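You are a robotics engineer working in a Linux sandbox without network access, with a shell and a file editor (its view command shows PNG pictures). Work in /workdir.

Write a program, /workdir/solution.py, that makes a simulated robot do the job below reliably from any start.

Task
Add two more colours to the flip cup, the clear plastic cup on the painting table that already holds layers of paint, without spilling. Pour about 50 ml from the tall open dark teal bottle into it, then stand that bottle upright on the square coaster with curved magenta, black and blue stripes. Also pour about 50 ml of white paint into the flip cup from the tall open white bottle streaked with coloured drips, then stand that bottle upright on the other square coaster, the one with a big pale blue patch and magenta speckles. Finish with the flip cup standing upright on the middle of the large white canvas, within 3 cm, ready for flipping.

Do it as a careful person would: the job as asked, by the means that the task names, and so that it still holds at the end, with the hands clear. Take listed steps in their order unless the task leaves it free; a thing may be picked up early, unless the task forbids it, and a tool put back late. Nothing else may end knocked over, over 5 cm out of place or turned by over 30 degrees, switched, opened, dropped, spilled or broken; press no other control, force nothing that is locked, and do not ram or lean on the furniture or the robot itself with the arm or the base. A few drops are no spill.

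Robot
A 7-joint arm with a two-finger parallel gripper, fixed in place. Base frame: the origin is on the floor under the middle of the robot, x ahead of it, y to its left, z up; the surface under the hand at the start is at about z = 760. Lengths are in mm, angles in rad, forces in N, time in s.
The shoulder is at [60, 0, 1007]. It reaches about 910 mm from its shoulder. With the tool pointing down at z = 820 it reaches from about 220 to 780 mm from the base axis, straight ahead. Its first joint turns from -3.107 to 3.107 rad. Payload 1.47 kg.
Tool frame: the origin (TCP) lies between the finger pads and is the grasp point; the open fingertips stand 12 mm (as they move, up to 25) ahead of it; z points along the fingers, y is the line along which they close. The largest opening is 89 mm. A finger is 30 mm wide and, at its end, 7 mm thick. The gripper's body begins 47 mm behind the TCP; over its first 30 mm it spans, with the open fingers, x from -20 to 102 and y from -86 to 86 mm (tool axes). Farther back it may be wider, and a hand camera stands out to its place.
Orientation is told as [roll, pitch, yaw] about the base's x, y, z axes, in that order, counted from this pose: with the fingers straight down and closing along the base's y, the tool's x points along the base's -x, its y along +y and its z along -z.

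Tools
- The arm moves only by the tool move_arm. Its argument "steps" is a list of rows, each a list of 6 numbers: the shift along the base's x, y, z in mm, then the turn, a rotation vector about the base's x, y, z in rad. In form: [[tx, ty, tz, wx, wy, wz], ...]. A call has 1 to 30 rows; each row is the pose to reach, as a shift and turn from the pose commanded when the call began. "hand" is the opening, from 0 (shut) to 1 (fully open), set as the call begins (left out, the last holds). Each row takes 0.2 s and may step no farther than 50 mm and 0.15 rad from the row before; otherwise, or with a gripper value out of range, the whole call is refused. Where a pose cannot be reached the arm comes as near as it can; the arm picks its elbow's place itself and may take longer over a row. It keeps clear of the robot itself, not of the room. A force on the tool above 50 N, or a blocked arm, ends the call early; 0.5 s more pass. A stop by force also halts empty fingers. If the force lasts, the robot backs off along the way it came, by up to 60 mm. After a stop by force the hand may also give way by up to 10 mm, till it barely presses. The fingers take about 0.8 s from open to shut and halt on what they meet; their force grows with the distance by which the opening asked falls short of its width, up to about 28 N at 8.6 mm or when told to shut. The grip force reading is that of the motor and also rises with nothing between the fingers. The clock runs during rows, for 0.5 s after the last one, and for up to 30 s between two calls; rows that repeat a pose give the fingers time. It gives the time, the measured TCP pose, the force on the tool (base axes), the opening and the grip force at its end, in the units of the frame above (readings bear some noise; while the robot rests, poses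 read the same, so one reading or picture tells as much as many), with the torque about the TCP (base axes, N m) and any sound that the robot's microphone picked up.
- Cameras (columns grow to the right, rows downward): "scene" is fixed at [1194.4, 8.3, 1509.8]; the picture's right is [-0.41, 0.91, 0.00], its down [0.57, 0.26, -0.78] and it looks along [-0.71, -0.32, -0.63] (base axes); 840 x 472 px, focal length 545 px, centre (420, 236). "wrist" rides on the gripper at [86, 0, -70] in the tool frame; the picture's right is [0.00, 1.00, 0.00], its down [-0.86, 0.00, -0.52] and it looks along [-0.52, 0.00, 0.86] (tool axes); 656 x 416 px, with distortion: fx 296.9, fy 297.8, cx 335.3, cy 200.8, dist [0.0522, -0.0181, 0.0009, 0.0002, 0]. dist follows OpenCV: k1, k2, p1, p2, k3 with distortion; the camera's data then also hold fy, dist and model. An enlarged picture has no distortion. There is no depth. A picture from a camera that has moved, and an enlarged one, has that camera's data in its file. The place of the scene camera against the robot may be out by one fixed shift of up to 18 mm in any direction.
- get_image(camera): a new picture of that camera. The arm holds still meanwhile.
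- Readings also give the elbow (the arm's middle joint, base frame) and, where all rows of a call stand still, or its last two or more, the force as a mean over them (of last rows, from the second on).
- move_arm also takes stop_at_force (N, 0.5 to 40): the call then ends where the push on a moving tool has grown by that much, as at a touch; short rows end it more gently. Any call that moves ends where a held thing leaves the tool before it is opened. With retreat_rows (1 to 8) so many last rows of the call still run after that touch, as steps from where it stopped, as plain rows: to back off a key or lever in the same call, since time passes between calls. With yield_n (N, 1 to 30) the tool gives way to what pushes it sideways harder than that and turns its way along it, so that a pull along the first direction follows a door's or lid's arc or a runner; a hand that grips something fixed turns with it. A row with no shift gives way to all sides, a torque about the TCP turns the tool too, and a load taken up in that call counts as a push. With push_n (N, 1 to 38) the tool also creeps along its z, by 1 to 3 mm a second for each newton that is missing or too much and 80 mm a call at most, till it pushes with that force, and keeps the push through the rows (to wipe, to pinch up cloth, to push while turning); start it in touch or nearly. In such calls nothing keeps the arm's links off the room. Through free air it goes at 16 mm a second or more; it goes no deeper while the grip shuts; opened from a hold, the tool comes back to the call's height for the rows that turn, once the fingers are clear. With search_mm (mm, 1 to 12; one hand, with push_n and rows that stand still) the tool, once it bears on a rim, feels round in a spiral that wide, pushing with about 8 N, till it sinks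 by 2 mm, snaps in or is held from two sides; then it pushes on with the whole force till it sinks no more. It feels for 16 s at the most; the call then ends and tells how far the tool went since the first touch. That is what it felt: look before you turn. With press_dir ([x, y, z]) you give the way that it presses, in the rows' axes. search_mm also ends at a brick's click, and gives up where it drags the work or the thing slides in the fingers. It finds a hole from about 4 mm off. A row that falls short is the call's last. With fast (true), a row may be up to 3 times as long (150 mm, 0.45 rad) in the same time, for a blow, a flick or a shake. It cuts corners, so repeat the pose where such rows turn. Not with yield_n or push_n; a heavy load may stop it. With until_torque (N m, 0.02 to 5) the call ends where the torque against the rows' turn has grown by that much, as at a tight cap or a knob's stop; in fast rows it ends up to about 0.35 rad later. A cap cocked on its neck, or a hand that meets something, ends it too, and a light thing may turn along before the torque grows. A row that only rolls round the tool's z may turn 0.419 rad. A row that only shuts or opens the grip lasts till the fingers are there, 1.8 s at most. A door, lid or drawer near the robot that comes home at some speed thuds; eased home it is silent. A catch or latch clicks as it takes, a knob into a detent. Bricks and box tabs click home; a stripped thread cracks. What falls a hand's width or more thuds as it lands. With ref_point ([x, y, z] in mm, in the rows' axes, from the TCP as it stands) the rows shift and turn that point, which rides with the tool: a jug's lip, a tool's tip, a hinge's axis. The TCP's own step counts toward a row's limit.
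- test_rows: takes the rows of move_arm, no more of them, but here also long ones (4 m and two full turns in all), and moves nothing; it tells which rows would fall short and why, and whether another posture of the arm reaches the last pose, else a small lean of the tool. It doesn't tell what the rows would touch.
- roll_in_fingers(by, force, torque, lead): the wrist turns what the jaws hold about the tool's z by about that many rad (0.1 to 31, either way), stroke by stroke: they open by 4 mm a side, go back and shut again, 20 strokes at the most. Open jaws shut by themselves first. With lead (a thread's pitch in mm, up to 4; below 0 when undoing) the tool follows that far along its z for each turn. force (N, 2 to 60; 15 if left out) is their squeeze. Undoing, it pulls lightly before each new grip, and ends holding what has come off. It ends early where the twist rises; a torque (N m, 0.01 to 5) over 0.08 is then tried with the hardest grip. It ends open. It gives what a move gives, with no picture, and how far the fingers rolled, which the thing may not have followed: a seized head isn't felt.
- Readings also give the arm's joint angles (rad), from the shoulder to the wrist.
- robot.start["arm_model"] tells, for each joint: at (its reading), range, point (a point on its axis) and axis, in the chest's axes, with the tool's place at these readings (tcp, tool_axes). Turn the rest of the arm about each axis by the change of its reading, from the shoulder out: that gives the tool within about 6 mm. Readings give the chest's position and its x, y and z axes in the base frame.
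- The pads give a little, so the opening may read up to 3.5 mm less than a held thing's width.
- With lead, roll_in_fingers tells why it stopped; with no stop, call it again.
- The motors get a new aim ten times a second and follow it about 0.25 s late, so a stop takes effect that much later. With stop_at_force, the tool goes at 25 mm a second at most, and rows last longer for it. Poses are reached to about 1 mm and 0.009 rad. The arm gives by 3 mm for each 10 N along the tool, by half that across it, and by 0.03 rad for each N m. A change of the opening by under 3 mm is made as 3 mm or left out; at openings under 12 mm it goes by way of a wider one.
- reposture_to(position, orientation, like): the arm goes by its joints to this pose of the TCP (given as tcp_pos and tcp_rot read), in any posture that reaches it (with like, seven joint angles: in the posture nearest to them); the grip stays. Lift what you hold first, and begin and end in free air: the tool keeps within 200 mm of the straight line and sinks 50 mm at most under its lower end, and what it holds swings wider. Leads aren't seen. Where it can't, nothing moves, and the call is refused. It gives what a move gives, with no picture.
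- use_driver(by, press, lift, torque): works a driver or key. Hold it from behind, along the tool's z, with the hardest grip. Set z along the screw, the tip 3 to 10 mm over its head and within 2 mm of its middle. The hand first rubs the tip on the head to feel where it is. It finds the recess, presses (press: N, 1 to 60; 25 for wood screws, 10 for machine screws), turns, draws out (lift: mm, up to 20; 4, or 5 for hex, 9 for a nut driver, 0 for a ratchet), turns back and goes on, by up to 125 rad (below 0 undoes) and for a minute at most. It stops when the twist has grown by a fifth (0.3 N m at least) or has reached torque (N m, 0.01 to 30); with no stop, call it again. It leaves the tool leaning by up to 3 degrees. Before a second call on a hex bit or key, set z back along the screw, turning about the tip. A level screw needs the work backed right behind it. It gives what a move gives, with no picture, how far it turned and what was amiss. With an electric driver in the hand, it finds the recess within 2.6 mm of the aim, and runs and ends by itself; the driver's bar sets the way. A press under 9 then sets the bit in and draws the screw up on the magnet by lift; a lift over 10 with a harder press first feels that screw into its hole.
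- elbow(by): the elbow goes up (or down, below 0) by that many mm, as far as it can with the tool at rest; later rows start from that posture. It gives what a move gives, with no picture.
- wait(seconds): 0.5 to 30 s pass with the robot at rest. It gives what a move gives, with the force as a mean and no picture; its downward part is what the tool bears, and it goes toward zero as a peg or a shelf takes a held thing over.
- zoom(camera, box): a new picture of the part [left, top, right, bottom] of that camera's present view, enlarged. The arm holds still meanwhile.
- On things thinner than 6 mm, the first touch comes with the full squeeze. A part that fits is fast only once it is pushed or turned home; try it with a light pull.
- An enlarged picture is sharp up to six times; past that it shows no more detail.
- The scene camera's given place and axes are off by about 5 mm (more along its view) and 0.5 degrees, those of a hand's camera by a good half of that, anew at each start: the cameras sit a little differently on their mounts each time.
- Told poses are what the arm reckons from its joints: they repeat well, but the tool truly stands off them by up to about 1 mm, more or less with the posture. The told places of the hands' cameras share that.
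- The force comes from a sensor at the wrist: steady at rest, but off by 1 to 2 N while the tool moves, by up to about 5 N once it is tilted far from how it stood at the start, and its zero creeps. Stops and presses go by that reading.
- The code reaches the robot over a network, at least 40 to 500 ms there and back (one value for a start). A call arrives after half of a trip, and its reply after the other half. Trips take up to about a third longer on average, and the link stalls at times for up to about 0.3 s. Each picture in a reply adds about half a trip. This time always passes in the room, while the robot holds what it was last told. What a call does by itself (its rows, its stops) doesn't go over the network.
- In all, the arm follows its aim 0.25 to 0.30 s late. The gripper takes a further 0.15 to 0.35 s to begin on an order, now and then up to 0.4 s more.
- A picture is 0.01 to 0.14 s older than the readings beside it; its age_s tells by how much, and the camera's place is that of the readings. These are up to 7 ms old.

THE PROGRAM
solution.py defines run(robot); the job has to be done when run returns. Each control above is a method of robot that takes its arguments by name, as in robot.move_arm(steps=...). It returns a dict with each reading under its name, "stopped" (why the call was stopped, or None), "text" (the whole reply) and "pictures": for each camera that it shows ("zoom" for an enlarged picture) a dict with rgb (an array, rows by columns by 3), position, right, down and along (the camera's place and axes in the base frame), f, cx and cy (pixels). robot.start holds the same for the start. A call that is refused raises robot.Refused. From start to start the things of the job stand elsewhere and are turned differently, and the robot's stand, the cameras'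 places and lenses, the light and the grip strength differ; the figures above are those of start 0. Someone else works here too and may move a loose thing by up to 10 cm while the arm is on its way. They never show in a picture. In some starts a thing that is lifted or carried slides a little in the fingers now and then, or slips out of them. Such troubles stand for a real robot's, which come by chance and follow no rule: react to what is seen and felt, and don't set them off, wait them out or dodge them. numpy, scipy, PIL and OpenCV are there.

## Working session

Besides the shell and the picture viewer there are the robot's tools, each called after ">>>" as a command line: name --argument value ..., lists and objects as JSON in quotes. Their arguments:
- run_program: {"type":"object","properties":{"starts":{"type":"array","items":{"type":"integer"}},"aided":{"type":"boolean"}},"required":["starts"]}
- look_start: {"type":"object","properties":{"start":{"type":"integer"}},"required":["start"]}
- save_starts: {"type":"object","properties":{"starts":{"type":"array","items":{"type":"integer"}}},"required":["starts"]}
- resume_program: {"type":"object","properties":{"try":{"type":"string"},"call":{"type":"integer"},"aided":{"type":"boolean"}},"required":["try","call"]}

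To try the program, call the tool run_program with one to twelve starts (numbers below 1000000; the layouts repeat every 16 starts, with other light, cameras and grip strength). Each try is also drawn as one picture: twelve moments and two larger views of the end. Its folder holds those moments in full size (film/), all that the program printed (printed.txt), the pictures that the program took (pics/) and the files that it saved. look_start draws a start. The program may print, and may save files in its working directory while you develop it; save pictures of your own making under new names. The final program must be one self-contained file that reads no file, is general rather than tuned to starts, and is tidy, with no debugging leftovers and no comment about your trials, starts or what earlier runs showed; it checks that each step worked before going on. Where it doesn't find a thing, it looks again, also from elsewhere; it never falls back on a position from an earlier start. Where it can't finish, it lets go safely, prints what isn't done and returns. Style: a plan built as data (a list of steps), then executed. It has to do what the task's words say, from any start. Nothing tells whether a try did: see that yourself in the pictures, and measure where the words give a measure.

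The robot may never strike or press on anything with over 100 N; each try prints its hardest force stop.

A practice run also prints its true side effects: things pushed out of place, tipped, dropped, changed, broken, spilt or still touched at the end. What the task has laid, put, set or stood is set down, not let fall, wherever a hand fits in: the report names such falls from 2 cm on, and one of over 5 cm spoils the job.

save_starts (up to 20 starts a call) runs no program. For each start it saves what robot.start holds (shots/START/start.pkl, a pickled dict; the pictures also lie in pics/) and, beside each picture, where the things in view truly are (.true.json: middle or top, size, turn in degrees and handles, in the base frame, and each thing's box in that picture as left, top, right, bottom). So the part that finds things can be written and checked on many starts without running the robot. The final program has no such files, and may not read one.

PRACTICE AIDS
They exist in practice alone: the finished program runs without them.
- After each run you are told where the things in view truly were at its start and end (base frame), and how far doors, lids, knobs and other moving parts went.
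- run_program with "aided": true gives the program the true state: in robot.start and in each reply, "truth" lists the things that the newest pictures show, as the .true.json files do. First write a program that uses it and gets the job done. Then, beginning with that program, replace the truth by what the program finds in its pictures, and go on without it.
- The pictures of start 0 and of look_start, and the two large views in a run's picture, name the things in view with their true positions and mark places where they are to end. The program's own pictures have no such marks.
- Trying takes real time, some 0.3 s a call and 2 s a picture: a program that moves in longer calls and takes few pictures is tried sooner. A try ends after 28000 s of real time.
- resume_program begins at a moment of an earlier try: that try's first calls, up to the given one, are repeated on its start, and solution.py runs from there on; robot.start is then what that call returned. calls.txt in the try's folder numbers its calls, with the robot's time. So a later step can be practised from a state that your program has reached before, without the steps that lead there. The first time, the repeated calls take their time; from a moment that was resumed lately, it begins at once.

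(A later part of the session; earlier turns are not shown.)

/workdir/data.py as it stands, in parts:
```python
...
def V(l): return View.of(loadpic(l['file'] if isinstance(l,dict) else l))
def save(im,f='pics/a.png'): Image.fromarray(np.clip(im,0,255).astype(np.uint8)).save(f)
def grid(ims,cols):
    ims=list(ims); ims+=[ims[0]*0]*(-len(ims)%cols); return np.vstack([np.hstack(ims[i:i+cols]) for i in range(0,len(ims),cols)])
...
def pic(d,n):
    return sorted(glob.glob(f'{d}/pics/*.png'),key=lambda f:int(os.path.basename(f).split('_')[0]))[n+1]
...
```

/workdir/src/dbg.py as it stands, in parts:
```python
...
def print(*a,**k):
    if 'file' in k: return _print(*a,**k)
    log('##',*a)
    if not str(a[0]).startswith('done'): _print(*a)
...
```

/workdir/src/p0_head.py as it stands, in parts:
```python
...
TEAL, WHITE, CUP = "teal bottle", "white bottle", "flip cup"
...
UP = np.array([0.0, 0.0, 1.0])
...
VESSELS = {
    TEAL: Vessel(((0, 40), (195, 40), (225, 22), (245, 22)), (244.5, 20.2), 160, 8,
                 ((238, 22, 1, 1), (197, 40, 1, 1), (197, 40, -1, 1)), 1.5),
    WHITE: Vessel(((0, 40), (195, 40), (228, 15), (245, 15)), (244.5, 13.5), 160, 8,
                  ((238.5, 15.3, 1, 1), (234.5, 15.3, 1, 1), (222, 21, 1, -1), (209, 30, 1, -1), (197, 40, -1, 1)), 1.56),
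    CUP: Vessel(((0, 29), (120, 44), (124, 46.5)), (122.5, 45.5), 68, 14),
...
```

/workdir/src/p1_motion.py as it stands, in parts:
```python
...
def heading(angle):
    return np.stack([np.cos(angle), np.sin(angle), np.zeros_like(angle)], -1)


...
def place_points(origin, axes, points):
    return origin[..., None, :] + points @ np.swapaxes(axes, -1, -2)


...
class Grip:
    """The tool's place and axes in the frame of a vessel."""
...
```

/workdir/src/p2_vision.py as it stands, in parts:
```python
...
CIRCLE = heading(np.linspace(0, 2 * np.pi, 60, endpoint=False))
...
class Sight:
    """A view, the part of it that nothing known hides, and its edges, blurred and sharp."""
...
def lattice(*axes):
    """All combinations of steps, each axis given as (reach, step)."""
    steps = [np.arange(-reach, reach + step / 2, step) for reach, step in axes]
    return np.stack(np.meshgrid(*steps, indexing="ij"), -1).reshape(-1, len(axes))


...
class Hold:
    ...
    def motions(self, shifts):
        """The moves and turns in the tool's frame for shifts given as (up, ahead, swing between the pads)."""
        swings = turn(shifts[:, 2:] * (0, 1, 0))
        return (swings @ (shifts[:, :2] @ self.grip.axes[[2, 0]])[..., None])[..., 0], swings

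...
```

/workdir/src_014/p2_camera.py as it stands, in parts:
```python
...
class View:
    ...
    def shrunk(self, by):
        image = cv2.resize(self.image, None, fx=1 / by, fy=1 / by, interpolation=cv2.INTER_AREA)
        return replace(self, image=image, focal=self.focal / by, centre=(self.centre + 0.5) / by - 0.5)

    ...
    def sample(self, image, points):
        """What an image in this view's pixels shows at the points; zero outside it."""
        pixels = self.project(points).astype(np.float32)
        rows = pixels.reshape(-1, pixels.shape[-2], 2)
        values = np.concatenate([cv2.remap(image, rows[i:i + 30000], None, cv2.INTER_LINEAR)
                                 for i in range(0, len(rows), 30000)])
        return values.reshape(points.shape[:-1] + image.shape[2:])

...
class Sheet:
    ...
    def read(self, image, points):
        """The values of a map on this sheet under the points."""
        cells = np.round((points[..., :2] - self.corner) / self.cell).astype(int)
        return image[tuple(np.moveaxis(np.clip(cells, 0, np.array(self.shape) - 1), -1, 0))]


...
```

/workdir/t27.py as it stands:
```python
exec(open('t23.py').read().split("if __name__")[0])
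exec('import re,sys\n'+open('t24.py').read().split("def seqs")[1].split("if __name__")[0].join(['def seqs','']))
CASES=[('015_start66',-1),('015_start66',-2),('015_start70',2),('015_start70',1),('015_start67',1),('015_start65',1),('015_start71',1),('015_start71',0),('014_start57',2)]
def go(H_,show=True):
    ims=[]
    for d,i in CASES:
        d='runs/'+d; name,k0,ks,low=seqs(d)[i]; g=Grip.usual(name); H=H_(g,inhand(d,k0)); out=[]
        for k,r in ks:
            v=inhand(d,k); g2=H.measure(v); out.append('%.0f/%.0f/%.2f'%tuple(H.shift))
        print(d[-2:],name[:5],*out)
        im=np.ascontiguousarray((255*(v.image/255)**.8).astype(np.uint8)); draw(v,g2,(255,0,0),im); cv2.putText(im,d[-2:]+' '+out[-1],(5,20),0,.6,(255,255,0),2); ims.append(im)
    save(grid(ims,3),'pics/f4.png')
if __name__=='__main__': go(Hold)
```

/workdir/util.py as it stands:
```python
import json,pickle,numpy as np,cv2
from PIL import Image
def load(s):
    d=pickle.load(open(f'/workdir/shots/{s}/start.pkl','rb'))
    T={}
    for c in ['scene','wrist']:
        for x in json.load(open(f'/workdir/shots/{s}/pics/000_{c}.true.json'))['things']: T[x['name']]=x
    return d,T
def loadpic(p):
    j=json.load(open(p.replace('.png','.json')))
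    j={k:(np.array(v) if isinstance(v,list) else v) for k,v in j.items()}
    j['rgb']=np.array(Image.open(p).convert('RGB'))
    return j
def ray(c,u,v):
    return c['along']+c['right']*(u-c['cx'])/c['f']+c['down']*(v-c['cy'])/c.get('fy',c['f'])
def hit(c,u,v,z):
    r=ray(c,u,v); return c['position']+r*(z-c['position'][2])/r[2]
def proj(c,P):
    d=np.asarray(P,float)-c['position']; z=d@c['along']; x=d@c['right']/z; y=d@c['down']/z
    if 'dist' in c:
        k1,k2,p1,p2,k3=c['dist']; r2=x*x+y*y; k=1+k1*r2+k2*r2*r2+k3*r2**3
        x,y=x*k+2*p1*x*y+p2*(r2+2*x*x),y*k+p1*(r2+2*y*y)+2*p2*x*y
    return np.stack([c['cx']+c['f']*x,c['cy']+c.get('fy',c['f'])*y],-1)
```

```bash
cd /workdir; cat t23.py | head -30; cat t24.py | head -30; for s in 64 65 66 67 68 69 70 71; do echo == $s; grep -E "DOSE|GAIN|LEVEL|picked|failed" runs/015_start$s/log.txt | cut -c1-110 | head -60 | awk '{ $1="";$2=""; printf "%s |", $0 } END {print ""}' | sed -e 's/cup \[[^]]*\]//g' -e 's/  */ /g' | cut -c1-1700; done
```

```text
exec(open('data.py').read())
def mount_of(d):
    n=int(d.split('start')[1])%16; start=pickle.load(open(f'shots/{n}/start.pkl','rb')); tool=(np.array(start['tcp_pos']),Rotation.from_euler('xyz',start['tcp_rot']).as_matrix()@TOOL_DOWN)
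    return View.of(start['pictures']['wrist']).within(*tool)
def inhand(d,k):
    v=V(pic(d,k)); m=mount_of(d); return replace(replace(m,focal=v.focal,centre=v.centre,dist=v.dist).corrected(state(d)[0]['wrist']),image=v.image)
def draw(v,g,col,im):
    ves=VESSELS[g.name]
    for h,r in list(ves.outline)[(0 if g.name==CUP else 1):]+[ves.rim]:
        for p in v.project((r*CIRCLE+h*UP-g.offset)@g.axes): cv2.circle(im,tuple(np.round(p).astype(int).tolist()),1,col,-1)
if __name__=='__main__':
    ims=[]
    for d,name,k0,ks in (('runs/014_start59',CUP,134,(136,140,142)),('runs/014_start57',WHITE,None,(105,109,111))):
        if k0 is None:
            k0=[int(l.split()[1][1:]) for l in open(d+'/log.txt') if ' closed ' in l][-2]+1
        g=Grip.usual(name); v0=inhand(d,k0); H=Hold(g,v0)
        for k in ks:
            v=inhand(d,k); g2=H.measure(v); print(k,H.shift); im=np.ascontiguousarray(v.image.astype(np.uint8)); draw(v,g,(0,255,0),im); draw(v,g2,(255,0,0),im); ims.append(im)
    save(cv2.resize(grid(ims,3),None,fx=.8,fy=.8,interpolation=cv2.INTER_AREA),'pics/f4.png')
exec(open('t23.py').read().split("if __name__")[0])
import re,sys
class Hold3(Hold):
    W=(0.008,0.012,0.4)
    def __init__(s,g,v):
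        super().__init__(g,v); s.shift=np.zeros(3); s.lever=VESSELS[g.name].rim[0]-g.offset[2]
    def frames(s,shifts):
        swings=turn(shifts[:,2:]*(0,1,0)); return swings,(swings@(shifts[:,:1]*s.grip.axes[2]+shifts[:,1:2]*s.grip.axes[0])[...,None])[...,0]
    def measure(s,view):
        sight=Sight(view.shrunk(4)); best=s.shift; 
        for edges,steps in ((0,((18,1.5),(30,1.5),(0.4,0.08))),(1,((2,0.4),(2,0.4),(0.08,0.01)))):
            ch=lattice(*steps)-((14,0,0) if not edges else 0); ch[:,1]+=s.lever*ch[:,2]; tries=best+ch
            sw,sl=s.frames(tries); found=sight.view.sample(sight.edges[edges],place_points(sl,sw,s.points))
            raw=(found*s.pattern).sum((1,2))/(s.pattern**2).sum(); sc=raw-np.abs(tries-s.shift)@s.W; i=sc.argmax(); best=tries[i]
        s.score=raw[i]; s.shift=best; axes=s.grip.axes@sw[i].T
        return Grip(s.grip.name,s.grip.offset-axes@sl[i],axes)
def seqs(d):
    out=[]; name=None
    for l in open(d+'/log.txt'):
        m=re.match(r'\s*([\d.]+) p(\d+) (.*)',l)
        if not m: continue
        k=int(m[2]); r=m[3]
        if r.startswith("plan ['pick'"): name=TEAL if 'teal' in r else WHITE if 'white' in r else CUP
        if r.startswith('closed'): out.append([name,k+1,[],None])
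        if r.startswith('hold'): out[-1][2].append((k,r[5:]))
        if r.startswith('lowered') : out[-1][3]=r
    return out
if __name__=='__main__':
  ims=[]
  for d in sys.argv[1:]:
== 64
 picked weight 4.54 brim 1.498 | LEVEL teal 199.7 score 0.51 | DOSE teal tilt 1.543 for 4.6 brim 1.498 | LEVEL teal 213.5 score 0.47 | GAIN 13.8 expected 11.5 total 13.8 | DOSE teal tilt 1.568 for 4.6 brim 1.501 | LEVEL teal 239.6 score 0.44 | GAIN 26.1 expected 24.0 total 39.9 | DOSE teal tilt 1.556 for 4.0 brim 1.511 | LEVEL teal 247.8 score 0.45 | GAIN 8.2 expected 10.1 total 48.1 | picked weight 3.73 brim 1.583 | LEVEL white 254.4 score 0.69 | DOSE white tilt 1.628 for 4.6 brim 1.583 | LEVEL white 252.6 score 0.74 | GAIN -1.8 expected 11.5 total -1.8 | DOSE white tilt 1.669 for 4.6 brim 1.624 | LEVEL white 286.8 score 0.73 | GAIN 34.2 expected 11.5 total 32.4 | DOSE white tilt 1.662 for 4.6 brim 1.610 | LEVEL white 293.2 score 0.66 | GAIN 6.5 expected 14.6 total 38.9 | DOSE white tilt 1.674 for 4.3 brim 1.629 | LEVEL white 309.7 score 0.60 | GAIN 16.5 expected 10.7 total 55.4 | picked weight 4.01 brim 0.022 |
== 65
 picked weight 2.82 brim 0.022 | picked weight 4.93 brim 1.481 | LEVEL teal 202.5 score 0.62 | DOSE teal tilt 1.526 for 4.6 brim 1.481 | LEVEL teal 206.6 score 0.60 | GAIN 4.1 expected 11.5 total 4.1 | DOSE teal tilt 1.553 for 4.6 brim 1.500 | LEVEL teal 223.9 score 0.58 | GAIN 17.3 expected 15.6 total 21.4 | DOSE teal tilt 1.568 for 4.6 brim 1.506 | LEVEL teal 245.6 score 0.57 | GAIN 21.7 expected 21.2 total 43.1 | DOSE teal tilt 1.560 for 2.7 brim 1.516 | LEVEL teal 249.1 score 0.59 | GAIN 3.5 expected 6.9 total 46.6 | picked weight 4.24 brim 1.572 | LEVEL white 250.0 score 0.59 | DOSE white tilt 1.617 for 4.6 brim 1.572 | LEVEL white 259.7 score 0.53 | GAIN 9.7 expected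 11.5 total 9.7 | DOSE white tilt 1.643 for 4.6 brim 1.580 | LEVEL white 284.0 score 0.47 | GAIN 24.4 expected 21.2 total 34.0 | DOSE white tilt 1.637 for 4.6 brim 1.588 | LEVEL white 295.1 score 0.45 | GAIN 11.1 expected 13.6 total 45.1 | DOSE white tilt 1.641 for 1.9 brim 1.598 | LEVEL white 298.8 score 0.50 | GAIN 3.7 expected 4.9 total 48.9 | picked weight 3.80 brim 0.022 |
== 66
 picked weight 0.19 brim 1.522 | picked weight 5.05 brim 1.475 | LEVEL teal 202.1 score 0.71 | DOSE teal tilt 1.520 for 4.6 brim 1.475 | LEVEL teal 213.9 score 0.71 | GAIN 11.8 expected 11.5 total 11.8 | DOSE teal tilt 1.547 for 4.6 brim 1.481 | LEVEL teal 241.7 score 0.71 | GAIN 27.8 expected 23.3 total 39.6 | DOSE teal tilt 1.534 for 4.1 brim 1.489 | LEVEL teal 244.3 score 0.68 | GAIN 2.6 expected 10.2 total 42.2 | DOSE teal tilt 1.553 for 3.1 brim 1.509 | LEVEL teal 252.6 score 0.68 | GAIN 8.3 expected 7.8 total 50.5 | picked weight 3.53 brim 1.583 | LEVEL white 256.6 score 0.69 | DOSE white tilt 1.628 for 4.6 brim 1.583 | LEVEL white 251.3 score 0.63 | GAIN -5.3 expected 11.5 total -5.3 | DOSE white tilt 1.667 for 4.6 brim 1.622 | LEVEL white 278.5 score 0.65 | GAIN 27.2 expected 11.5 total 22.0 | DOSE white tilt 1.675 for 4.6 brim 1.613 | LEVEL white 292.3 score 0.67 | GAIN 13.8 expected 20.8 total 35.8 | DOSE white tilt 1.678 for 4.6 brim 1.630 | LEVEL white 300.3 score 0.58 | GAIN 7.9 expected 12.5 total 43.7 | DOSE white tilt 1.687 for 2.5 brim 1.643 | LEVEL white 300.7 score 0.61 | GAIN 0.5 expected 6.3 total 44.2 | DOSE white tilt 1.704 for 2.3 brim 1.661 | LEVEL white 299.8 score 0.60 | GAIN -0.9 expected 5.8 total 43.2 | DOSE white tilt 1.725 for 2.7 brim 1.681 | LEVEL white 300.3 score 0.61 | GAIN 0.5 expected 6.8 total 43.7 | DOSE white tilt 1.744 for 2.5 brim 1.700 | LEVEL white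 300.3 score 0.59 | GAIN -0.0 expected 6.3 total 43.7 | DOSE white tilt 1.767 for 2.5 brim 1.723 | LEVEL white 300.3 score 0.59 | GAIN 0.0 expected 6.3 total 43.7 | DOSE white tilt 1.790 for 2.5 brim 1.746 | LEVEL white 297.4 score 0.57 | GAIN -2.8 expected 6.3 total 40.9 | ## failed
== 67
 picked weight 6.69 brim 1.442 | LEVEL teal 204.1 score 0.73 | DOSE teal tilt 1.487 for 4.6 brim 1.442 | LEVEL teal 198.5 score 0.73 | GAIN -5.6 expected 11.5 total -5.6 | DOSE teal tilt 1.526 for 4.6 brim 1.481 | LEVEL teal 203.7 score 0.73 | GAIN 5.2 expected 11.5 total -0.4 | DOSE teal tilt 1.542 for 4.6 brim 1.497 | LEVEL teal 204.1 score 0.74 | GAIN 0.4 expected 11.5 total 0.0 | DOSE teal tilt 1.577 for 4.6 brim 1.532 | LEVEL teal 224.3 score 0.73 | GAIN 20.2 expected 11.5 total 20.2 | DOSE teal tilt 1.592 for 4.6 brim 1.528 | LEVEL teal 248.7 score 0.73 | GAIN 24.4 expected 21.9 total 44.6 | DOSE teal tilt 1.581 for 2.2 brim 1.537 | LEVEL teal 250.9 score 0.73 | GAIN 2.2 expected 5.4 total 46.7 | picked weight 5.17 brim 1.530 | LEVEL white nan score 0.08 | LEVEL white 251.7 score 0.74 | DOSE white tilt 1.575 for 4.6 brim 1.530 | LEVEL white 250.0 score 0.73 | GAIN -1.7 expected 11.5 total -1.7 | DOSE white tilt 1.616 for 4.6 brim 1.571 | LEVEL white 269.0 score 0.75 | GAIN 19.0 expected 11.5 total 17.3 | DOSE white tilt 1.635 for 4.6 brim 1.569 | LEVEL white 289.1 score 0.73 | GAIN 20.1 expected 23.6 total 37.3 | DOSE white tilt 1.629 for 4.6 brim 1.583 | LEVEL white 296.5 score 0.74 | GAIN 7.4 expected 11.6 total 44.8 | DOSE white tilt 1.639 for 2.1 brim 1.596 | LEVEL white 299.8 score 0.75 | GAIN 3.3 expected 5.2 total 48.1 | picked weight 3.91 brim 0.022 |
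== 68
 picked weight 2.47 brim 0.022 | picked weight 4.83 brim 1.485 | LEVEL teal 202.9 score 0.67 | DOSE teal tilt 1.530 for 4.6 brim 1.485 | LEVEL teal 211.0 score 0.70 | GAIN 8.1 expected 11.5 total 8.1 | DOSE teal tilt 1.556 for 4.6 brim 1.496 | LEVEL teal 228.5 score 0.69 | GAIN 17.5 expected 19.6 total 25.6 | DOSE teal tilt 1.566 for 4.6 brim 1.508 | LEVEL teal 246.1 score 0.72 | GAIN 17.5 expected 18.6 total 43.2 | DOSE teal tilt 1.562 for 2.7 brim 1.518 | LEVEL teal 252.6 score 0.71 | GAIN 6.5 expected 6.8 total 49.7 | picked weight 5.70 brim 1.506 | LEVEL white 250.4 score 0.61 | DOSE white tilt 1.551 for 4.6 brim 1.506 | LEVEL white 253.9 score 0.59 | GAIN 3.5 expected 11.5 total 3.5 | DOSE white tilt 1.579 for 4.6 brim 1.527 | LEVEL white 252.2 score 0.59 | GAIN -1.8 expected 15.0 total 1.7 | DOSE white tilt 1.623 for 4.6 brim 1.574 | LEVEL white 279.0 score 0.45 | GAIN 26.8 expected 13.2 total 28.6 | DOSE white tilt 1.624 for 4.6 brim 1.568 | LEVEL white 292.3 score 0.53 | GAIN 13.3 expected 16.9 total 41.9 | DOSE white tilt 1.625 for 3.2 brim 1.581 | LEVEL white 302.1 score 0.45 | GAIN 9.8 expected 8.1 total 51.7 | picked weight 4.23 brim 0.012 |
== 69
 picked weight 2.36 brim 0.022 | picked weight 7.19 brim 1.442 | LEVEL teal 202.1 score 0.65 | DOSE teal tilt 1.487 for 4.6 brim 1.442 | LEVEL teal 205.7 score 0.65 | GAIN 3.6 expected 11.5 total 3.6 | DOSE teal tilt 1.514 for 4.6 brim 1.462 | LEVEL teal 202.5 score 0.65 | GAIN -3.2 expected 15.1 total 0.4 | DOSE teal tilt 1.555 for 4.6 brim 1.509 | LEVEL teal 228.5 score 0.66 | GAIN 26.0 expected 11.9 total 26.4 | DOSE teal tilt 1.559 for 4.6 brim 1.501 | LEVEL teal 242.6 score 0.65 | GAIN 14.1 expected 18.1 total 40.5 | DOSE teal tilt 1.559 for 3.8 brim 1.514 | LEVEL teal 250.9 score 0.67 | GAIN 8.3 expected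 9.5 total 48.8 | picked weight 5.76 brim 1.503 | LEVEL white 252.6 score 0.64 | DOSE white tilt 1.548 for 4.6 brim 1.503 | LEVEL white 251.3 score 0.65 | GAIN -1.3 expected 11.5 total -1.3 | DOSE white tilt 1.590 for 4.6 brim 1.545 | LEVEL white 246.1 score 0.68 | GAIN -5.2 expected 11.5 total -6.5 | DOSE white tilt 1.630 for 4.6 brim 1.585 | LEVEL white 268.6 score 0.66 | GAIN 22.5 expected 11.5 total 16.0 | DOSE white tilt 1.646 for 4.6 brim 1.579 | LEVEL white 282.6 score 0.68 | GAIN 14.1 expected 24.0 total 30.0 | DOSE white tilt 1.654 for 4.6 brim 1.600 | LEVEL white 303.5 score 0.59 | GAIN 20.9 expected 16.0 total 50.9 | picked weight 3.90 brim 0.022 |
== 70
 picked weight 4.70 brim 1.491 | picked weight 4.70 brim 1.491 | LEVEL teal 204.9 score 0.77 | DOSE teal tilt 1.536 for 4.6 brim 1.491 | LEVEL teal 205.3 score 0.77 | GAIN 0.4 expected 11.5 total 0.4 | DOSE teal tilt 1.571 for 4.6 brim 1.526 | LEVEL teal 230.6 score 0.76 | GAIN 25.3 expected 11.9 total 25.7 | DOSE teal tilt 1.577 for 4.6 brim 1.518 | LEVEL teal 248.2 score 0.75 | GAIN 17.6 expected 18.6 total 43.3 | DOSE teal tilt 1.573 for 2.7 brim 1.529 | LEVEL teal 248.2 score 0.75 | GAIN 0.0 expected 6.7 total 43.3 | DOSE teal tilt 1.597 for 2.7 brim 1.553 | LEVEL teal 271.7 score 0.75 | GAIN 23.5 expected 6.7 total 66.8 | picked weight 3.56 brim 1.583 | LEVEL white 268.1 score 0.70 | DOSE white tilt 1.628 for 4.6 brim 1.583 | LEVEL white 267.7 score 0.67 | GAIN -0.4 expected 11.5 total -0.4 | DOSE white tilt 1.670 for 4.6 brim 1.625 | LEVEL white 290.0 score 0.60 | GAIN 22.3 expected 11.5 total 21.9 | DOSE white tilt 1.681 for 4.6 brim 1.619 | LEVEL white 305.0 score 0.57 | GAIN 15.0 expected 20.9 total 36.8 | DOSE white tilt 1.681 for 4.6 brim 1.635 | LEVEL white 313.0 score 0.55 | GAIN 8.1 expected 11.9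 total 44.9 | ## failed: pour 50 ml from white bottle -> flip cup: the white bottle has slid far in the fingers | picked weight 3.04 brim 1.583 | LEVEL white 313.5 score 0.61 | DOSE white tilt 1.626 for 2.0 brim 1.583 | LEVEL white 312.1 score 0.66 | GAIN -1.4 expected 5.1 total 43.5 | DOSE white tilt 1.644 for 2.6 brim 1.600 | LEVEL white 308.3 score 0.61 | GAIN -3.8 expected 6.5 total 39.7 | DOSE white tilt 1.667 for 4.1 brim 1.622 | LEVEL white 311.1 score 0.67 | GAIN 2.9 expected 10.2 total 42.5 | DOSE white tilt 1.686 for 3.0 brim 1.642 | LEVEL white 323.6 score
== 71
 picked weight 3.97 brim 1.522 | LEVEL teal 201.3 score 0.65 | DOSE teal tilt 1.568 for 4.6 brim 1.522 | LEVEL teal 211.9 score 0.66 | GAIN 10.6 expected 11.5 total 10.6 | DOSE teal tilt 1.594 for 4.6 brim 1.530 | LEVEL teal 222.6 score 0.73 | GAIN 10.8 expected 22.1 total 21.3 | DOSE teal tilt 1.615 for 4.6 brim 1.553 | LEVEL teal 243.5 score 0.74 | GAIN 20.8 expected 21.2 total 42.2 | DOSE teal tilt 1.608 for 3.1 brim 1.563 | LEVEL teal 249.5 score 0.74 | GAIN 6.1 expected 7.8 total 48.3 | picked weight 3.96 brim 1.583 | LEVEL white 248.7 score 0.59 | DOSE white tilt 1.628 for 4.6 brim 1.583 | LEVEL white 257.9 score 0.54 | GAIN 9.2 expected 11.5 total 9.2 | DOSE white tilt 1.653 for 4.6 brim 1.592 | LEVEL white 283.5 score 0.53 | GAIN 25.7 expected 20.7 total 34.9 | DOSE white tilt 1.646 for 4.6 brim 1.598 | LEVEL white 297.9 score 0.49 | GAIN 14.4 expected 13.1 total 49.2 | picked weight 4.12 brim 0.017 |
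```

```bash
cd /workdir; ls runs/015_start66 | head -20; cat runs/015_start66/printed.txt | cut -c1-220 | head -30; grep -E "LEVEL white|DOSE white|picked|failed|hold" runs/015_start66/log.txt | sed -n 20,110p | cut -c1-100
```

```text
calls.txt
film
film.png
log.txt
pics
printed.txt
solution.py
state.pkl
failed: pour 50 ml from white bottle -> flip cup: only 41 ml came out of the white bottle
failed: pour 50 ml from white bottle -> flip cup: only 39 ml came out of the white bottle
failed: pour 50 ml from white bottle -> flip cup: only 38 ml came out of the white bottle
failed: pour 50 ml from white bottle -> flip cup: the arm did not get there: stopped in row 5: the held thing left the tool; the commanded pose is now the measured one
failed: pour 50 ml from white bottle -> flip cup: only 38 ml came out of the white bottle
failed: pour 50 ml from white bottle -> flip cup: only 37 ml came out of the white bottle
failed: pour 50 ml from white bottle -> flip cup: only 34 ml came out of the white bottle
failed: pour 50 ml from white bottle -> flip cup: only 30 ml came out of the white bottle
not done: survey; make room; pick white bottle; pour 50 ml from white bottle -> flip cup; stand white bottle -> speckled coaster; pick flip cup; stand flip cup -> canvas; inspect teal bottle -> striped coaster; inspect w
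poured {'teal ': 51, 'white': 30} clock 3002.2
 433.8 p084 hold [0. 0. 0.] w 79.1
 455.6 p087 hold [0. 0. 0.] w 79.1
 455.6 p088 LEVEL white 256.6 score 0.69 cup [262.71 554.34 760.  ]
 460.6 p089 hold [0. 0. 0.] w 79.1
 473.8 p090 DOSE white tilt 1.628 for 4.6 brim 1.583
 481.3 p091 hold [0. 0. 0.] w 79.1
 481.3 p092 LEVEL white 251.3 score 0.63 cup [262.36 554.19 760.  ]
 487.9 p093 hold [-0.5  2.   0. ] w 78.8
 502.5 p094 DOSE white tilt 1.667 for 4.6 brim 1.622
 510.0 p095 hold [-1.   2.5  0. ] w 78.8
 510.0 p096 LEVEL white 278.5 score 0.65 cup [262.56 554.29 760.  ]
 516.1 p097 hold [-1.   2.5  0. ] w 78.8
 528.7 p098 DOSE white tilt 1.675 for 4.6 brim 1.613
 536.3 p099 hold [-1.   2.5  0. ] w 78.8
 536.3 p100 LEVEL white 292.3 score 0.67 cup [262.31 553.79 760.  ]
 543.4 p101 hold [-2.5  5.   0. ] w 77.3
 556.3 p102 DOSE white tilt 1.678 for 4.6 brim 1.630
 563.8 p103 hold [-2.5  5.   0. ] w 77.3
 563.8 p104 LEVEL white 300.3 score 0.58 cup [262.56 554.19 760.  ]
 569.9 p105 hold [-2.5  5.   0. ] w 77.3
 580.3 p106 DOSE white tilt 1.687 for 2.5 brim 1.643
 587.8 p107 hold [-2.5  5.   0. ] w 77.3
 587.8 p108 LEVEL white 300.7 score 0.61 cup [262.21 554.19 760.  ]
 593.9 p109 hold [-2.5  5.   0. ] w 77.3
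 604.5 p110 DOSE white tilt 1.704 for 2.3 brim 1.661
 612.1 p111 hold [-2.5  5.   0. ] w 77.3
 612.1 p112 LEVEL white 299.8 score 0.60 cup [262.11 554.44 760.  ]
 618.9 p113 hold [-2.5  5.   0. ] w 77.3
 630.5 p114 DOSE white tilt 1.725 for 2.7 brim 1.681
 638.2 p115 hold [-2.5  5.   0. ] w 77.3
 638.2 p116 LEVEL white 300.3 score 0.61 cup [262.26 554.29 760.  ]
 644.5 p117 hold [-2.5  5.   0. ] w 77.3
 655.7 p118 DOSE white tilt 1.744 for 2.5 brim 1.700
 663.4 p119 hold [-2.5  5.   0. ] w 77.3
 663.4 p120 LEVEL white 300.3 score 0.59 cup [261.91 554.29 760.  ]
 669.5 p121 hold [-8.    4.85  0.01] w 76.6
 680.2 p122 DOSE white tilt 1.767 for 2.5 brim 1.723
 687.9 p123 hold [-14.     4.85   0.01] w 76.6
 687.9 p124 LEVEL white 300.3 score 0.59 cup [262.06 554.29 760.  ]
 694.6 p125 hold [-14.     4.85   0.01] w 76.6
 705.5 p126 DOSE white tilt 1.790 for 2.5 brim 1.746
 713.3 p127 hold [-14.     4.85   0.01] w 76.6
 713.3 p128 LEVEL white 297.4 score 0.57 cup [262.56 553.94 760.  ]
 719.9 p128 ## failed: pour 50 ml from white bottle -> flip cup: only 41 ml came out of the white bo
 870.9 p160 picked weight 2.10 brim 1.583
 870.9 p161 hold [0. 0. 0.] w 78.8
 870.9 p162 hold [0. 0. 0.] w 78.8
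 896.6 p165 hold [-1.   -0.15  0.01] w 77.7
 896.6 p166 LEVEL white 300.7 score 0.63 cup [262.21 554.14 760.  ]
 903.2 p167 hold [-1.   -0.15  0.01] w 77.7
 915.6 p168 DOSE white tilt 1.627 for 3.6 brim 1.583
 923.0 p169 hold [-1.   -0.15  0.01] w 77.7
 923.0 p170 LEVEL white 300.3 score 0.64 cup [262.46 554.29 760.  ]
 930.1 p171 hold [-1.   -0.15  0.01] w 77.7
 942.7 p172 DOSE white tilt 1.660 for 3.8 brim 1.616
 950.2 p173 hold [-1.   -0.15  0.01] w 77.7
 950.2 p174 LEVEL white 300.3 score 0.63 cup [262.21 554.39 760.  ]
 959.7 p175 hold [-2.    0.35  0.01] w 77.7
 972.5 p176 DOSE white tilt 1.696 for 3.8 brim 1.651
 980.1 p177 hold [-3.5  0.   0. ] w 77.7
 980.1 p178 LEVEL white 299.8 score 0.64 cup [262.36 554.14 760.  ]
 987.8 p179 hold [-5.   -1.96  0.03] w 76.6
1000.8 p180 DOSE white tilt 1.731 for 4.0 brim 1.686
1008.5 p181 hold [-5.   -2.31  0.02] w 76.6
1008.5 p182 LEVEL white 298.4 score 0.63 cup [262.51 553.89 760.  ]
1017.1 p183 hold [-5.   -2.31  0.02] w 76.6
1030.3 p184 DOSE white tilt 1.767 for 4.4 brim 1.722
1038.0 p185 hold [-5.   -2.31  0.02] w 76.6
1038.0 p186 LEVEL white 298.8 score 0.63 cup [262.71 554.04 760.  ]
1044.0 p187 hold [-4.5  -2.81  0.02] w 76.6
1056.1 p188 DOSE white tilt 1.799 for 4.2 brim 1.754
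1063.8 p189 hold [-4.5  -2.31  0.02] w 76.6
1063.8 p190 LEVEL white 298.4 score 0.63 cup [262.56 553.94 760.  ]
1069.0 p190 ## failed: pour 50 ml from white bottle -> flip cup: only 39 ml came out of the white bo
1221.1 p222 picked weight 1.89 brim 1.583
1221.1 p223 hold [0. 0. 0.] w 79.4
1221.1 p224 hold [0. 0. 0.] w 79.4
1243.1 p227 hold [-3.5  -1.15  0.01] w 79.4
1243.1 p228 LEVEL white 298.8 score 0.61 cup [262.46 554.34 760.  ]
1248.6 p229 hold [-3.5  -1.15  0.01] w 79.4
1261.3 p230 DOSE white tilt 1.627 for 4.4 brim 1.583
1268.6 p231 hold [-3.5  -1.15  0.01] w 79.4
1268.6 p232 LEVEL white 299.3 score 0.59 cup [262.46 554.34 760.  ]
1274.4 p233 hold [-3.5  -1.15  0.01] w 79.4
1287.0 p234 DOSE white tilt 1.659 for 4.2 brim 1.614
1294.5 p235 hold [-3.5  -1.15  0.01] w 79.4
1294.5 p236 LEVEL white 299.8 score 0.58 cup [262.61 554.34 760.  ]
1300.4 p237 hold [-3.5  -1.15  0.01] w 78.8
1313.3 p238 DOSE white tilt 1.690 for 4.1 brim 1.645
1320.8 p239 hold [-4.   -1.15  0.01] w 78.8
1320.8 p240 LEVEL white 299.8 score 0.60 cup [262.26 554.34 760.  ]
```

```bash
cd /workdir; cat > t28.py <<'E'
exec(open('data.py').read())
d='runs/015_start66'
ims=[]
for k in (88,96,104,116,128,190):
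    v=V(pic(d,k)); im=np.ascontiguousarray(v.image.astype(np.uint8)); cv2.putText(im,str(k),(5,20),0,.7,(255,0,0),2); ims.append(im); print(im.shape)
save(cv2.resize(grid(ims,3),None,fx=.75,fy=.75,interpolation=cv2.INTER_AREA),'pics/f5.png')
E
python t28.py; ls runs/015_start66/film; cat runs/015_start66/calls.txt | sed -n 250,262p | cut -c1-200
```

```text
(418, 656, 3)
(418, 656, 3)
(418, 656, 3)
(418, 656, 3)
(418, 656, 3)
(418, 656, 3)
00_0s.png
01_49s.png
02_153s.png
03_290s.png
04_456s.png
05_706s.png
06_990s.png
07_1317s.png
08_1624s.png
09_2004s.png
10_2469s.png
11_3002s.png
250 619.2 s get_image
251 621.4 s zoom
252 627.8 s move_arm
253 630.5 s wait
254 634.5 s move_arm
255 638.2 s wait
256 638.5 s get_image
257 640.2 s zoom
258 644.5 s move_arm
259 644.8 s get_image
260 646.7 s zoom
261 652.9 s move_arm
262 655.7 s wait
```

View /workdir/pics/f5.png

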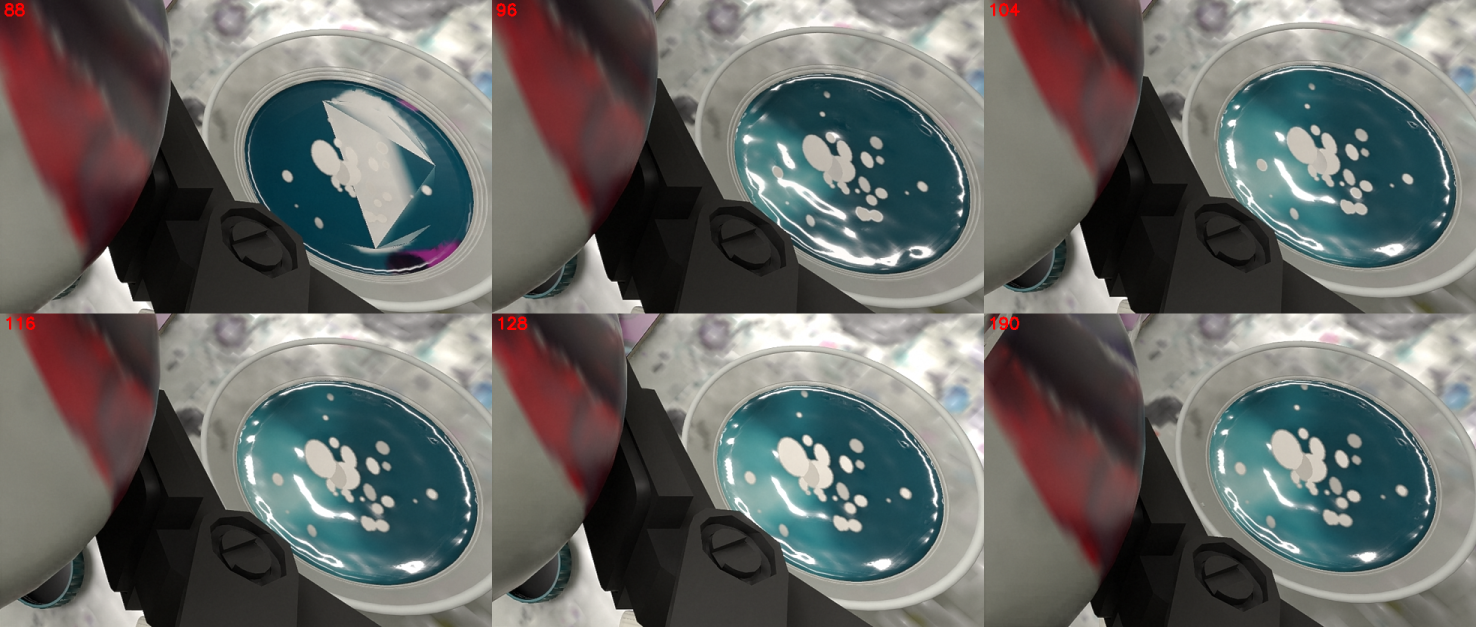

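```bash
cd /workdir; cat ed.py; sed -n '/^class Hold/,/^# -----/p' src_014/p2_vision.py; time python t27.py
```

```text
def edit(p):
    global s,path
    path='/workdir/src/'+p+'.py'; s=open(path).read()
def sub(a,b,cnt=1):
    global s
    assert s.count(a)>=1,a
    s=s.replace(a,b,cnt); open(path,'w').write(s)
def between(a,b): i=s.index(a); return s[i:s.index(b,i)]
class Hold:
    """How the top of a vessel looks as it is gripped, for telling later how it has slid and swung in the fingers.

    Its views are told in the tool's frame.
    """

    def __init__(self, grip, view):
        vessel = VESSELS[grip.name]
        height, radius = vessel.rim
        bands = [(radius + out) * CIRCLE + height * UP for out in np.arange(-2, 1.6, 0.7)]
        if grip.name != CUP:
            near_side = heading(np.pi + np.linspace(-1.2, 1.2, 24))
            bands += [vessel.radius(h) * near_side + h * UP for h in np.arange(height - 45, height, 2.5)]
        points = (np.concatenate(bands) - grip.offset) @ grip.axes
        pattern = self.edges_at(view, points[None])[0]
        clearest = np.argsort(-np.linalg.norm(pattern, axis=1))[:360:2]
        self.grip, self.points, self.pattern, self.shift = grip, points[clearest], pattern[clearest], np.zeros(2)

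    @property
    def slide(self):
        return -self.shift[0]

    @staticmethod
    def edges_at(view, points):
        sight = Sight(view.shrunk(4))
        return sight.view.sample(sight.edges[True], points)

    def measure(self, view):
        """The grip as it now is; a change counts only if it fits clearly better than none."""
        changes = lattice((15, 0.6), (0.32, 0.008)) - (12, 0)
        tries = self.shift + changes
        swings = turn(tries[:, 1:] * (0, 1, 0))
        slides = tries[:, :1] * (swings @ self.grip.axes[2])
        found = self.edges_at(view, place_points(slides, swings, self.points))
        scores = (found * self.pattern).sum((1, 2)) / (self.pattern ** 2).sum()
        best = (scores - np.abs(changes) @ (0.008, 0.4)).argmax()
        self.shift, axes = tries[best], self.grip.axes @ swings[best].T
        return Grip(self.grip.name, self.grip.offset - axes @ slides[best], axes)


# ---------------------------------------------------------------- the coasters and the canvas
66 white 0/0/0.00 0/0/0.00 -6/-0/0.02 -6/0/0.08 -11/-3/0.08 -12/-3/0.08 -12/-3/0.08 -12/-3/0.09 -18/-4/0.10 -20/-5/0.09 -20/-5/0.08 -20/-7/0.08 -20/-7/0.06
66 white 0/0/0.00 0/0/0.00 -3/-0/0.02 -18/-0/0.02 -18/-0/0.02 -18/-0/0.02 -17/-0/0.02 -25/-6/0.04 -25/-5/0.04 -25/-5/0.05 -25/-5/0.04 -25/-5/0.06 -25/-5/0.04 -27/-5/0.05 -26/-5/0.03
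70 white 0/0/0.00 0/0/0.00 -9/-0/0.02 -9/-0/0.02 -9/-0/0.02 -9/-0/0.02 -14/-1/0.04 -24/-2/0.04 -24/-2/0.04 -28/-3/0.12 -34/-3/0.12
70 teal  0/0/0.00 0/0/0.00 -0/0/-0.01 -2/0/0.02 -2/0/0.02 -2/0/0.02 -2/0/0.02 -2/0/0.02 -8/-0/0.07 -8/-0/0.07 -8/-0/0.07 -8/-0/0.07 -8/-0/0.07 -8/-0/0.07 -15/0/0.09 -15/0/0.09
67 white 0/0/0.00 0/0/0.00 -0/0/0.00 -0/0/0.00 -0/0/0.00 -0/0/0.00 -0/0/0.00 0/-0/0.00 0/-0/0.00 0/-0/0.00 0/-0/0.00 0/-0/0.00 0/-0/0.00 -9/-3/0.08 -9/-3/0.06 -15/-5/0.08 -19/-5/0.08 -21/-4/0.08 -21/-4/0.08 -21/-4/0.08
65 teal  0/0/0.00 0/0/0.00 -6/0/0.02 -5/0/0.02 -11/0/0.05 -18/-0/0.07 -18/-0/0.07 -18/-0/0.07 -18/-0/0.07 -18/-0/0.07 -18/-0/0.07 -18/0/0.07 -24/1/0.08 -24/1/0.08
71 white 0/0/0.00 0/0/0.00 -0/0/0.01 -6/0/0.02 -6/-0/0.02 -5/-0/0.02 -5/-1/0.06 -9/-0/0.06 -8/-0/0.06 -12/-0/0.06 -14/-1/0.07 -14/-1/0.07
71 teal  0/0/0.00 0/0/0.00 -0/-0/-0.01 -1/-0/-0.01 -1/-0/-0.01 -2/-0/0.08 -2/1/0.08 -2/1/0.09 -2/1/0.08 -2/0/0.08 -8/0/0.09 -8/0/0.09 -8/0/0.09 -8/0/0.09
57 white 0/0/0.00 0/0/0.00 0/0/0.00 -0/0/0.00 -3/0/0.02 -5/-1/0.07 -8/-1/0.10 -11/-1/0.10 -20/-1/0.08 -20/-1/0.08
real	0m49.868s
user	0m38.967s
sys	0m12.979s
```

View /workdir/pics/f4.png

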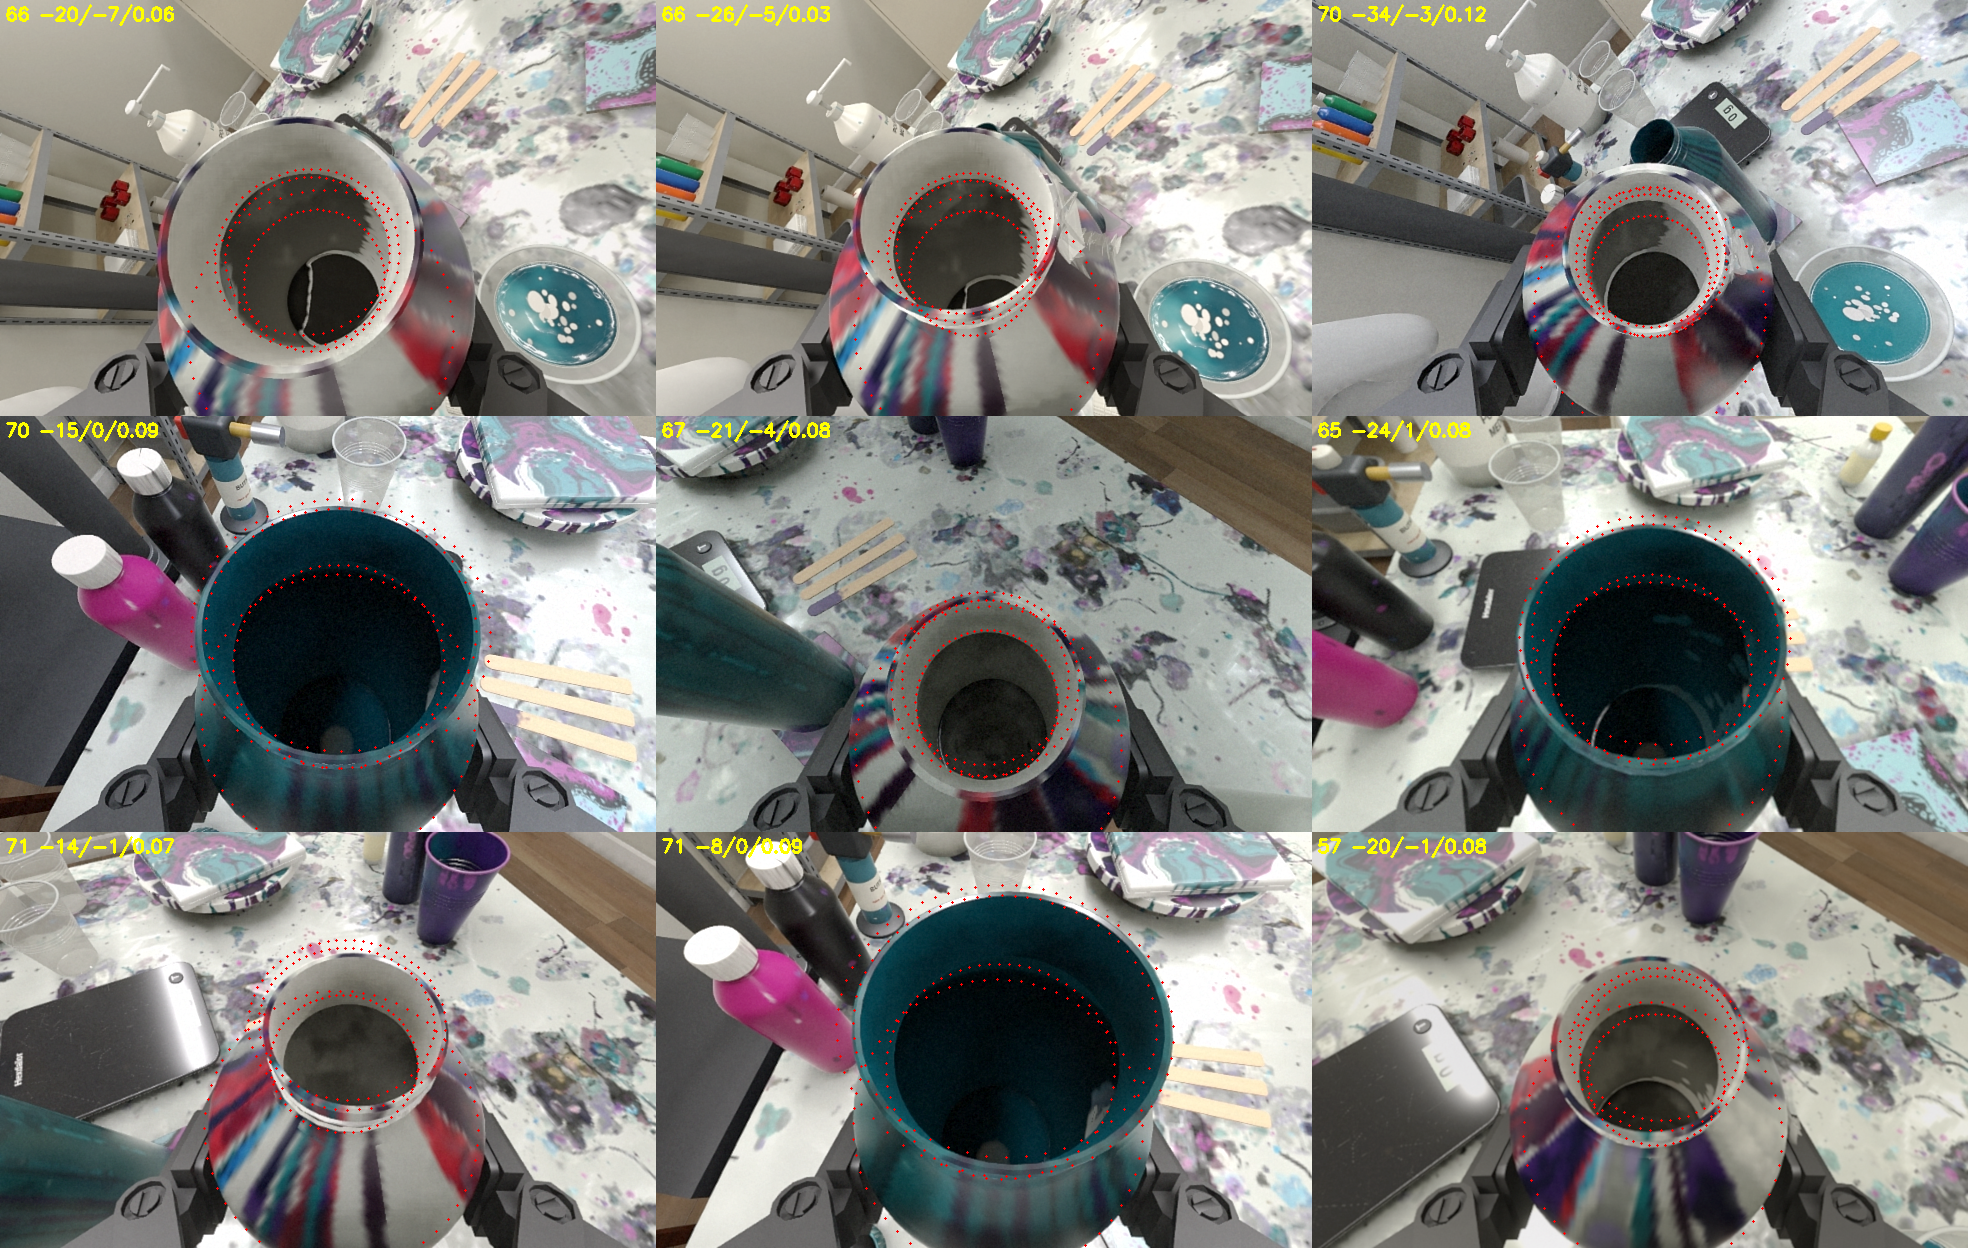

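```bash
cd /workdir; cat > t29.py <<'E'
exec(open('t27.py').read().split("if __name__=='__main__': go")[0])
class H2(Hold):
    S=4; W=(0.006,0.012,0.3); N=(140,70,140)
    def __init__(self, grip, view):
        vessel = VESSELS[grip.name]
        height, radius = vessel.rim
        parts = [[(radius + out) * CIRCLE + height * UP for out in np.arange(-2, 1.6, 0.7)]]
        if grip.name != CUP:
            far_side = heading(np.linspace(-1.2, 1.2, 24))
            parts += [[(radius - 1.5) * far_side + h * UP for h in np.arange(height - 23, height - 13, 1.0)],
                      [-vessel.radius(h) * far_side + h * UP for h in np.arange(height - 45, height, 2.5)]]
        sight = Sight(view.shrunk(self.S)); P=[];Q=[]
        for part,n in zip(parts,self.N):
            points = (np.concatenate(part) - grip.offset) @ grip.axes
            pattern = sight.view.sample(sight.edges[True], points[None])[0]
            c = np.argsort(-np.linalg.norm(pattern, axis=1))[:n:2]; P.append(points[c]); Q.append(pattern[c])
        self.grip, self.points, self.pattern = grip, np.concatenate(P), np.concatenate(Q)
        self.lever, self.shift = height - grip.offset[2], np.zeros(3)
    def measure(self, view):
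        sight, best = Sight(view.shrunk(self.S)), self.shift - (12, 0, 0)
        for edges, steps in zip(sight.edges, (((18, 1.5), (24, 1.5), (0.32, 0.08)), ((3, 0.5), (2, 0.5), (0.08, 0.01)))):
            changes = lattice(*steps)
            changes[:, 1] += self.lever * changes[:, 2]
            tries = best + changes
            found = sight.view.sample(edges, place_points(*self.motions(tries), self.points))
            scores = (found * self.pattern).sum((1, 2)) / (self.pattern ** 2).sum()
            i=(scores - np.abs(tries - self.shift) @ self.W).argmax(); best = tries[i]
        (move,), (swing,) = self.motions(best[None])
        self.shift, axes = best, self.grip.axes @ swing.T; self.score=scores[i]
        return Grip(self.grip.name, self.grip.offset - axes @ move, axes)
if __name__=='__main__': go(H2)
E
time python t29.py
```

```text
66 white 0/0/0.00 0/0/0.00 -3/1/0.03 -4/0/0.08 -8/0/0.12 -8/0/0.12 -8/0/0.12 -8/0/0.12 -18/-1/0.15 -20/-2/0.14 -20/-2/0.14 -18/-3/0.14 -18/-4/0.13
66 white 0/0/0.00 0/0/0.00 -4/-0/0.01 -23/-1/0.02 -24/-1/0.02 -24/-1/0.02 -24/-2/-0.05 -26/-2/0.12 -26/-3/0.09 -26/-3/0.11 -26/-3/0.09 -27/-3/0.10 -26/-3/0.08 -27/-4/0.10 -26/-3/0.06
70 white 0/0/0.00 0/0/0.00 -8/-0/0.02 -10/-0/-0.06 -9/0/0.02 -9/-0/0.02 -14/-0/0.05 -24/-2/0.05 -22/-1/0.05 -23/-1/0.15 -23/1/0.15
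70 teal  0/0/0.00 0/0/0.00 -0/0/-0.01 -2/-0/0.01 -2/-0/0.01 -2/-0/0.01 -2/0/0.02 -2/0/0.02 -8/0/0.08 -8/0/0.08 -8/0/0.08 -8/0/0.08 -8/0/0.08 -8/0/0.08 -14/-0/0.09 -15/-0/0.09
67 white 0/0/0.00 0/0/0.00 -0/0/0.00 -0/0/0.00 -0/1/0.01 -0/1/0.01 0/0/0.01 0/0/0.01 0/0/0.01 0/0/0.01 0/0/0.01 0/0/0.01 0/0/0.01 -10/0/0.13 -9/1/0.13 -14/-1/0.15 -16/-1/0.16 -16/-1/0.16 -16/-0/0.16 -16/-0/0.16
65 teal  0/0/0.00 0/0/0.00 -5/0/0.02 -5/0/0.02 -11/-0/0.04 -17/-1/0.05 -17/-1/0.05 -17/-1/0.05 -17/-1/0.05 -17/-1/0.05 -17/-1/0.05 -17/-1/0.05 -23/-0/0.06 -23/-0/0.06
71 white 0/0/0.00 0/0/0.00 -0/0/0.01 -6/1/-0.01 -2/1/0.05 -4/1/0.04 -6/0/0.08 -10/1/0.08 -9/1/0.08 -9/1/0.07 -12/2/0.10 -13/2/0.10
71 teal  0/0/0.00 0/0/0.00 -0/-0/-0.01 -1/-0/-0.01 -1/-0/-0.01 -2/-0/0.08 -2/0/0.08 -2/1/0.09 -2/1/0.09 -2/1/0.10 -8/1/0.10 -8/2/0.11 -8/2/0.11 -8/2/0.11
57 white 0/0/0.00 0/0/0.00 0/0/0.00 0/0/0.00 1/-0/0.04 -4/-0/0.08 -8/-0/0.11 -7/-0/0.11 -11/-0/-0.03 -20/-0/0.09
real	0m35.978s
user	0m28.081s
sys	0m9.228s
```

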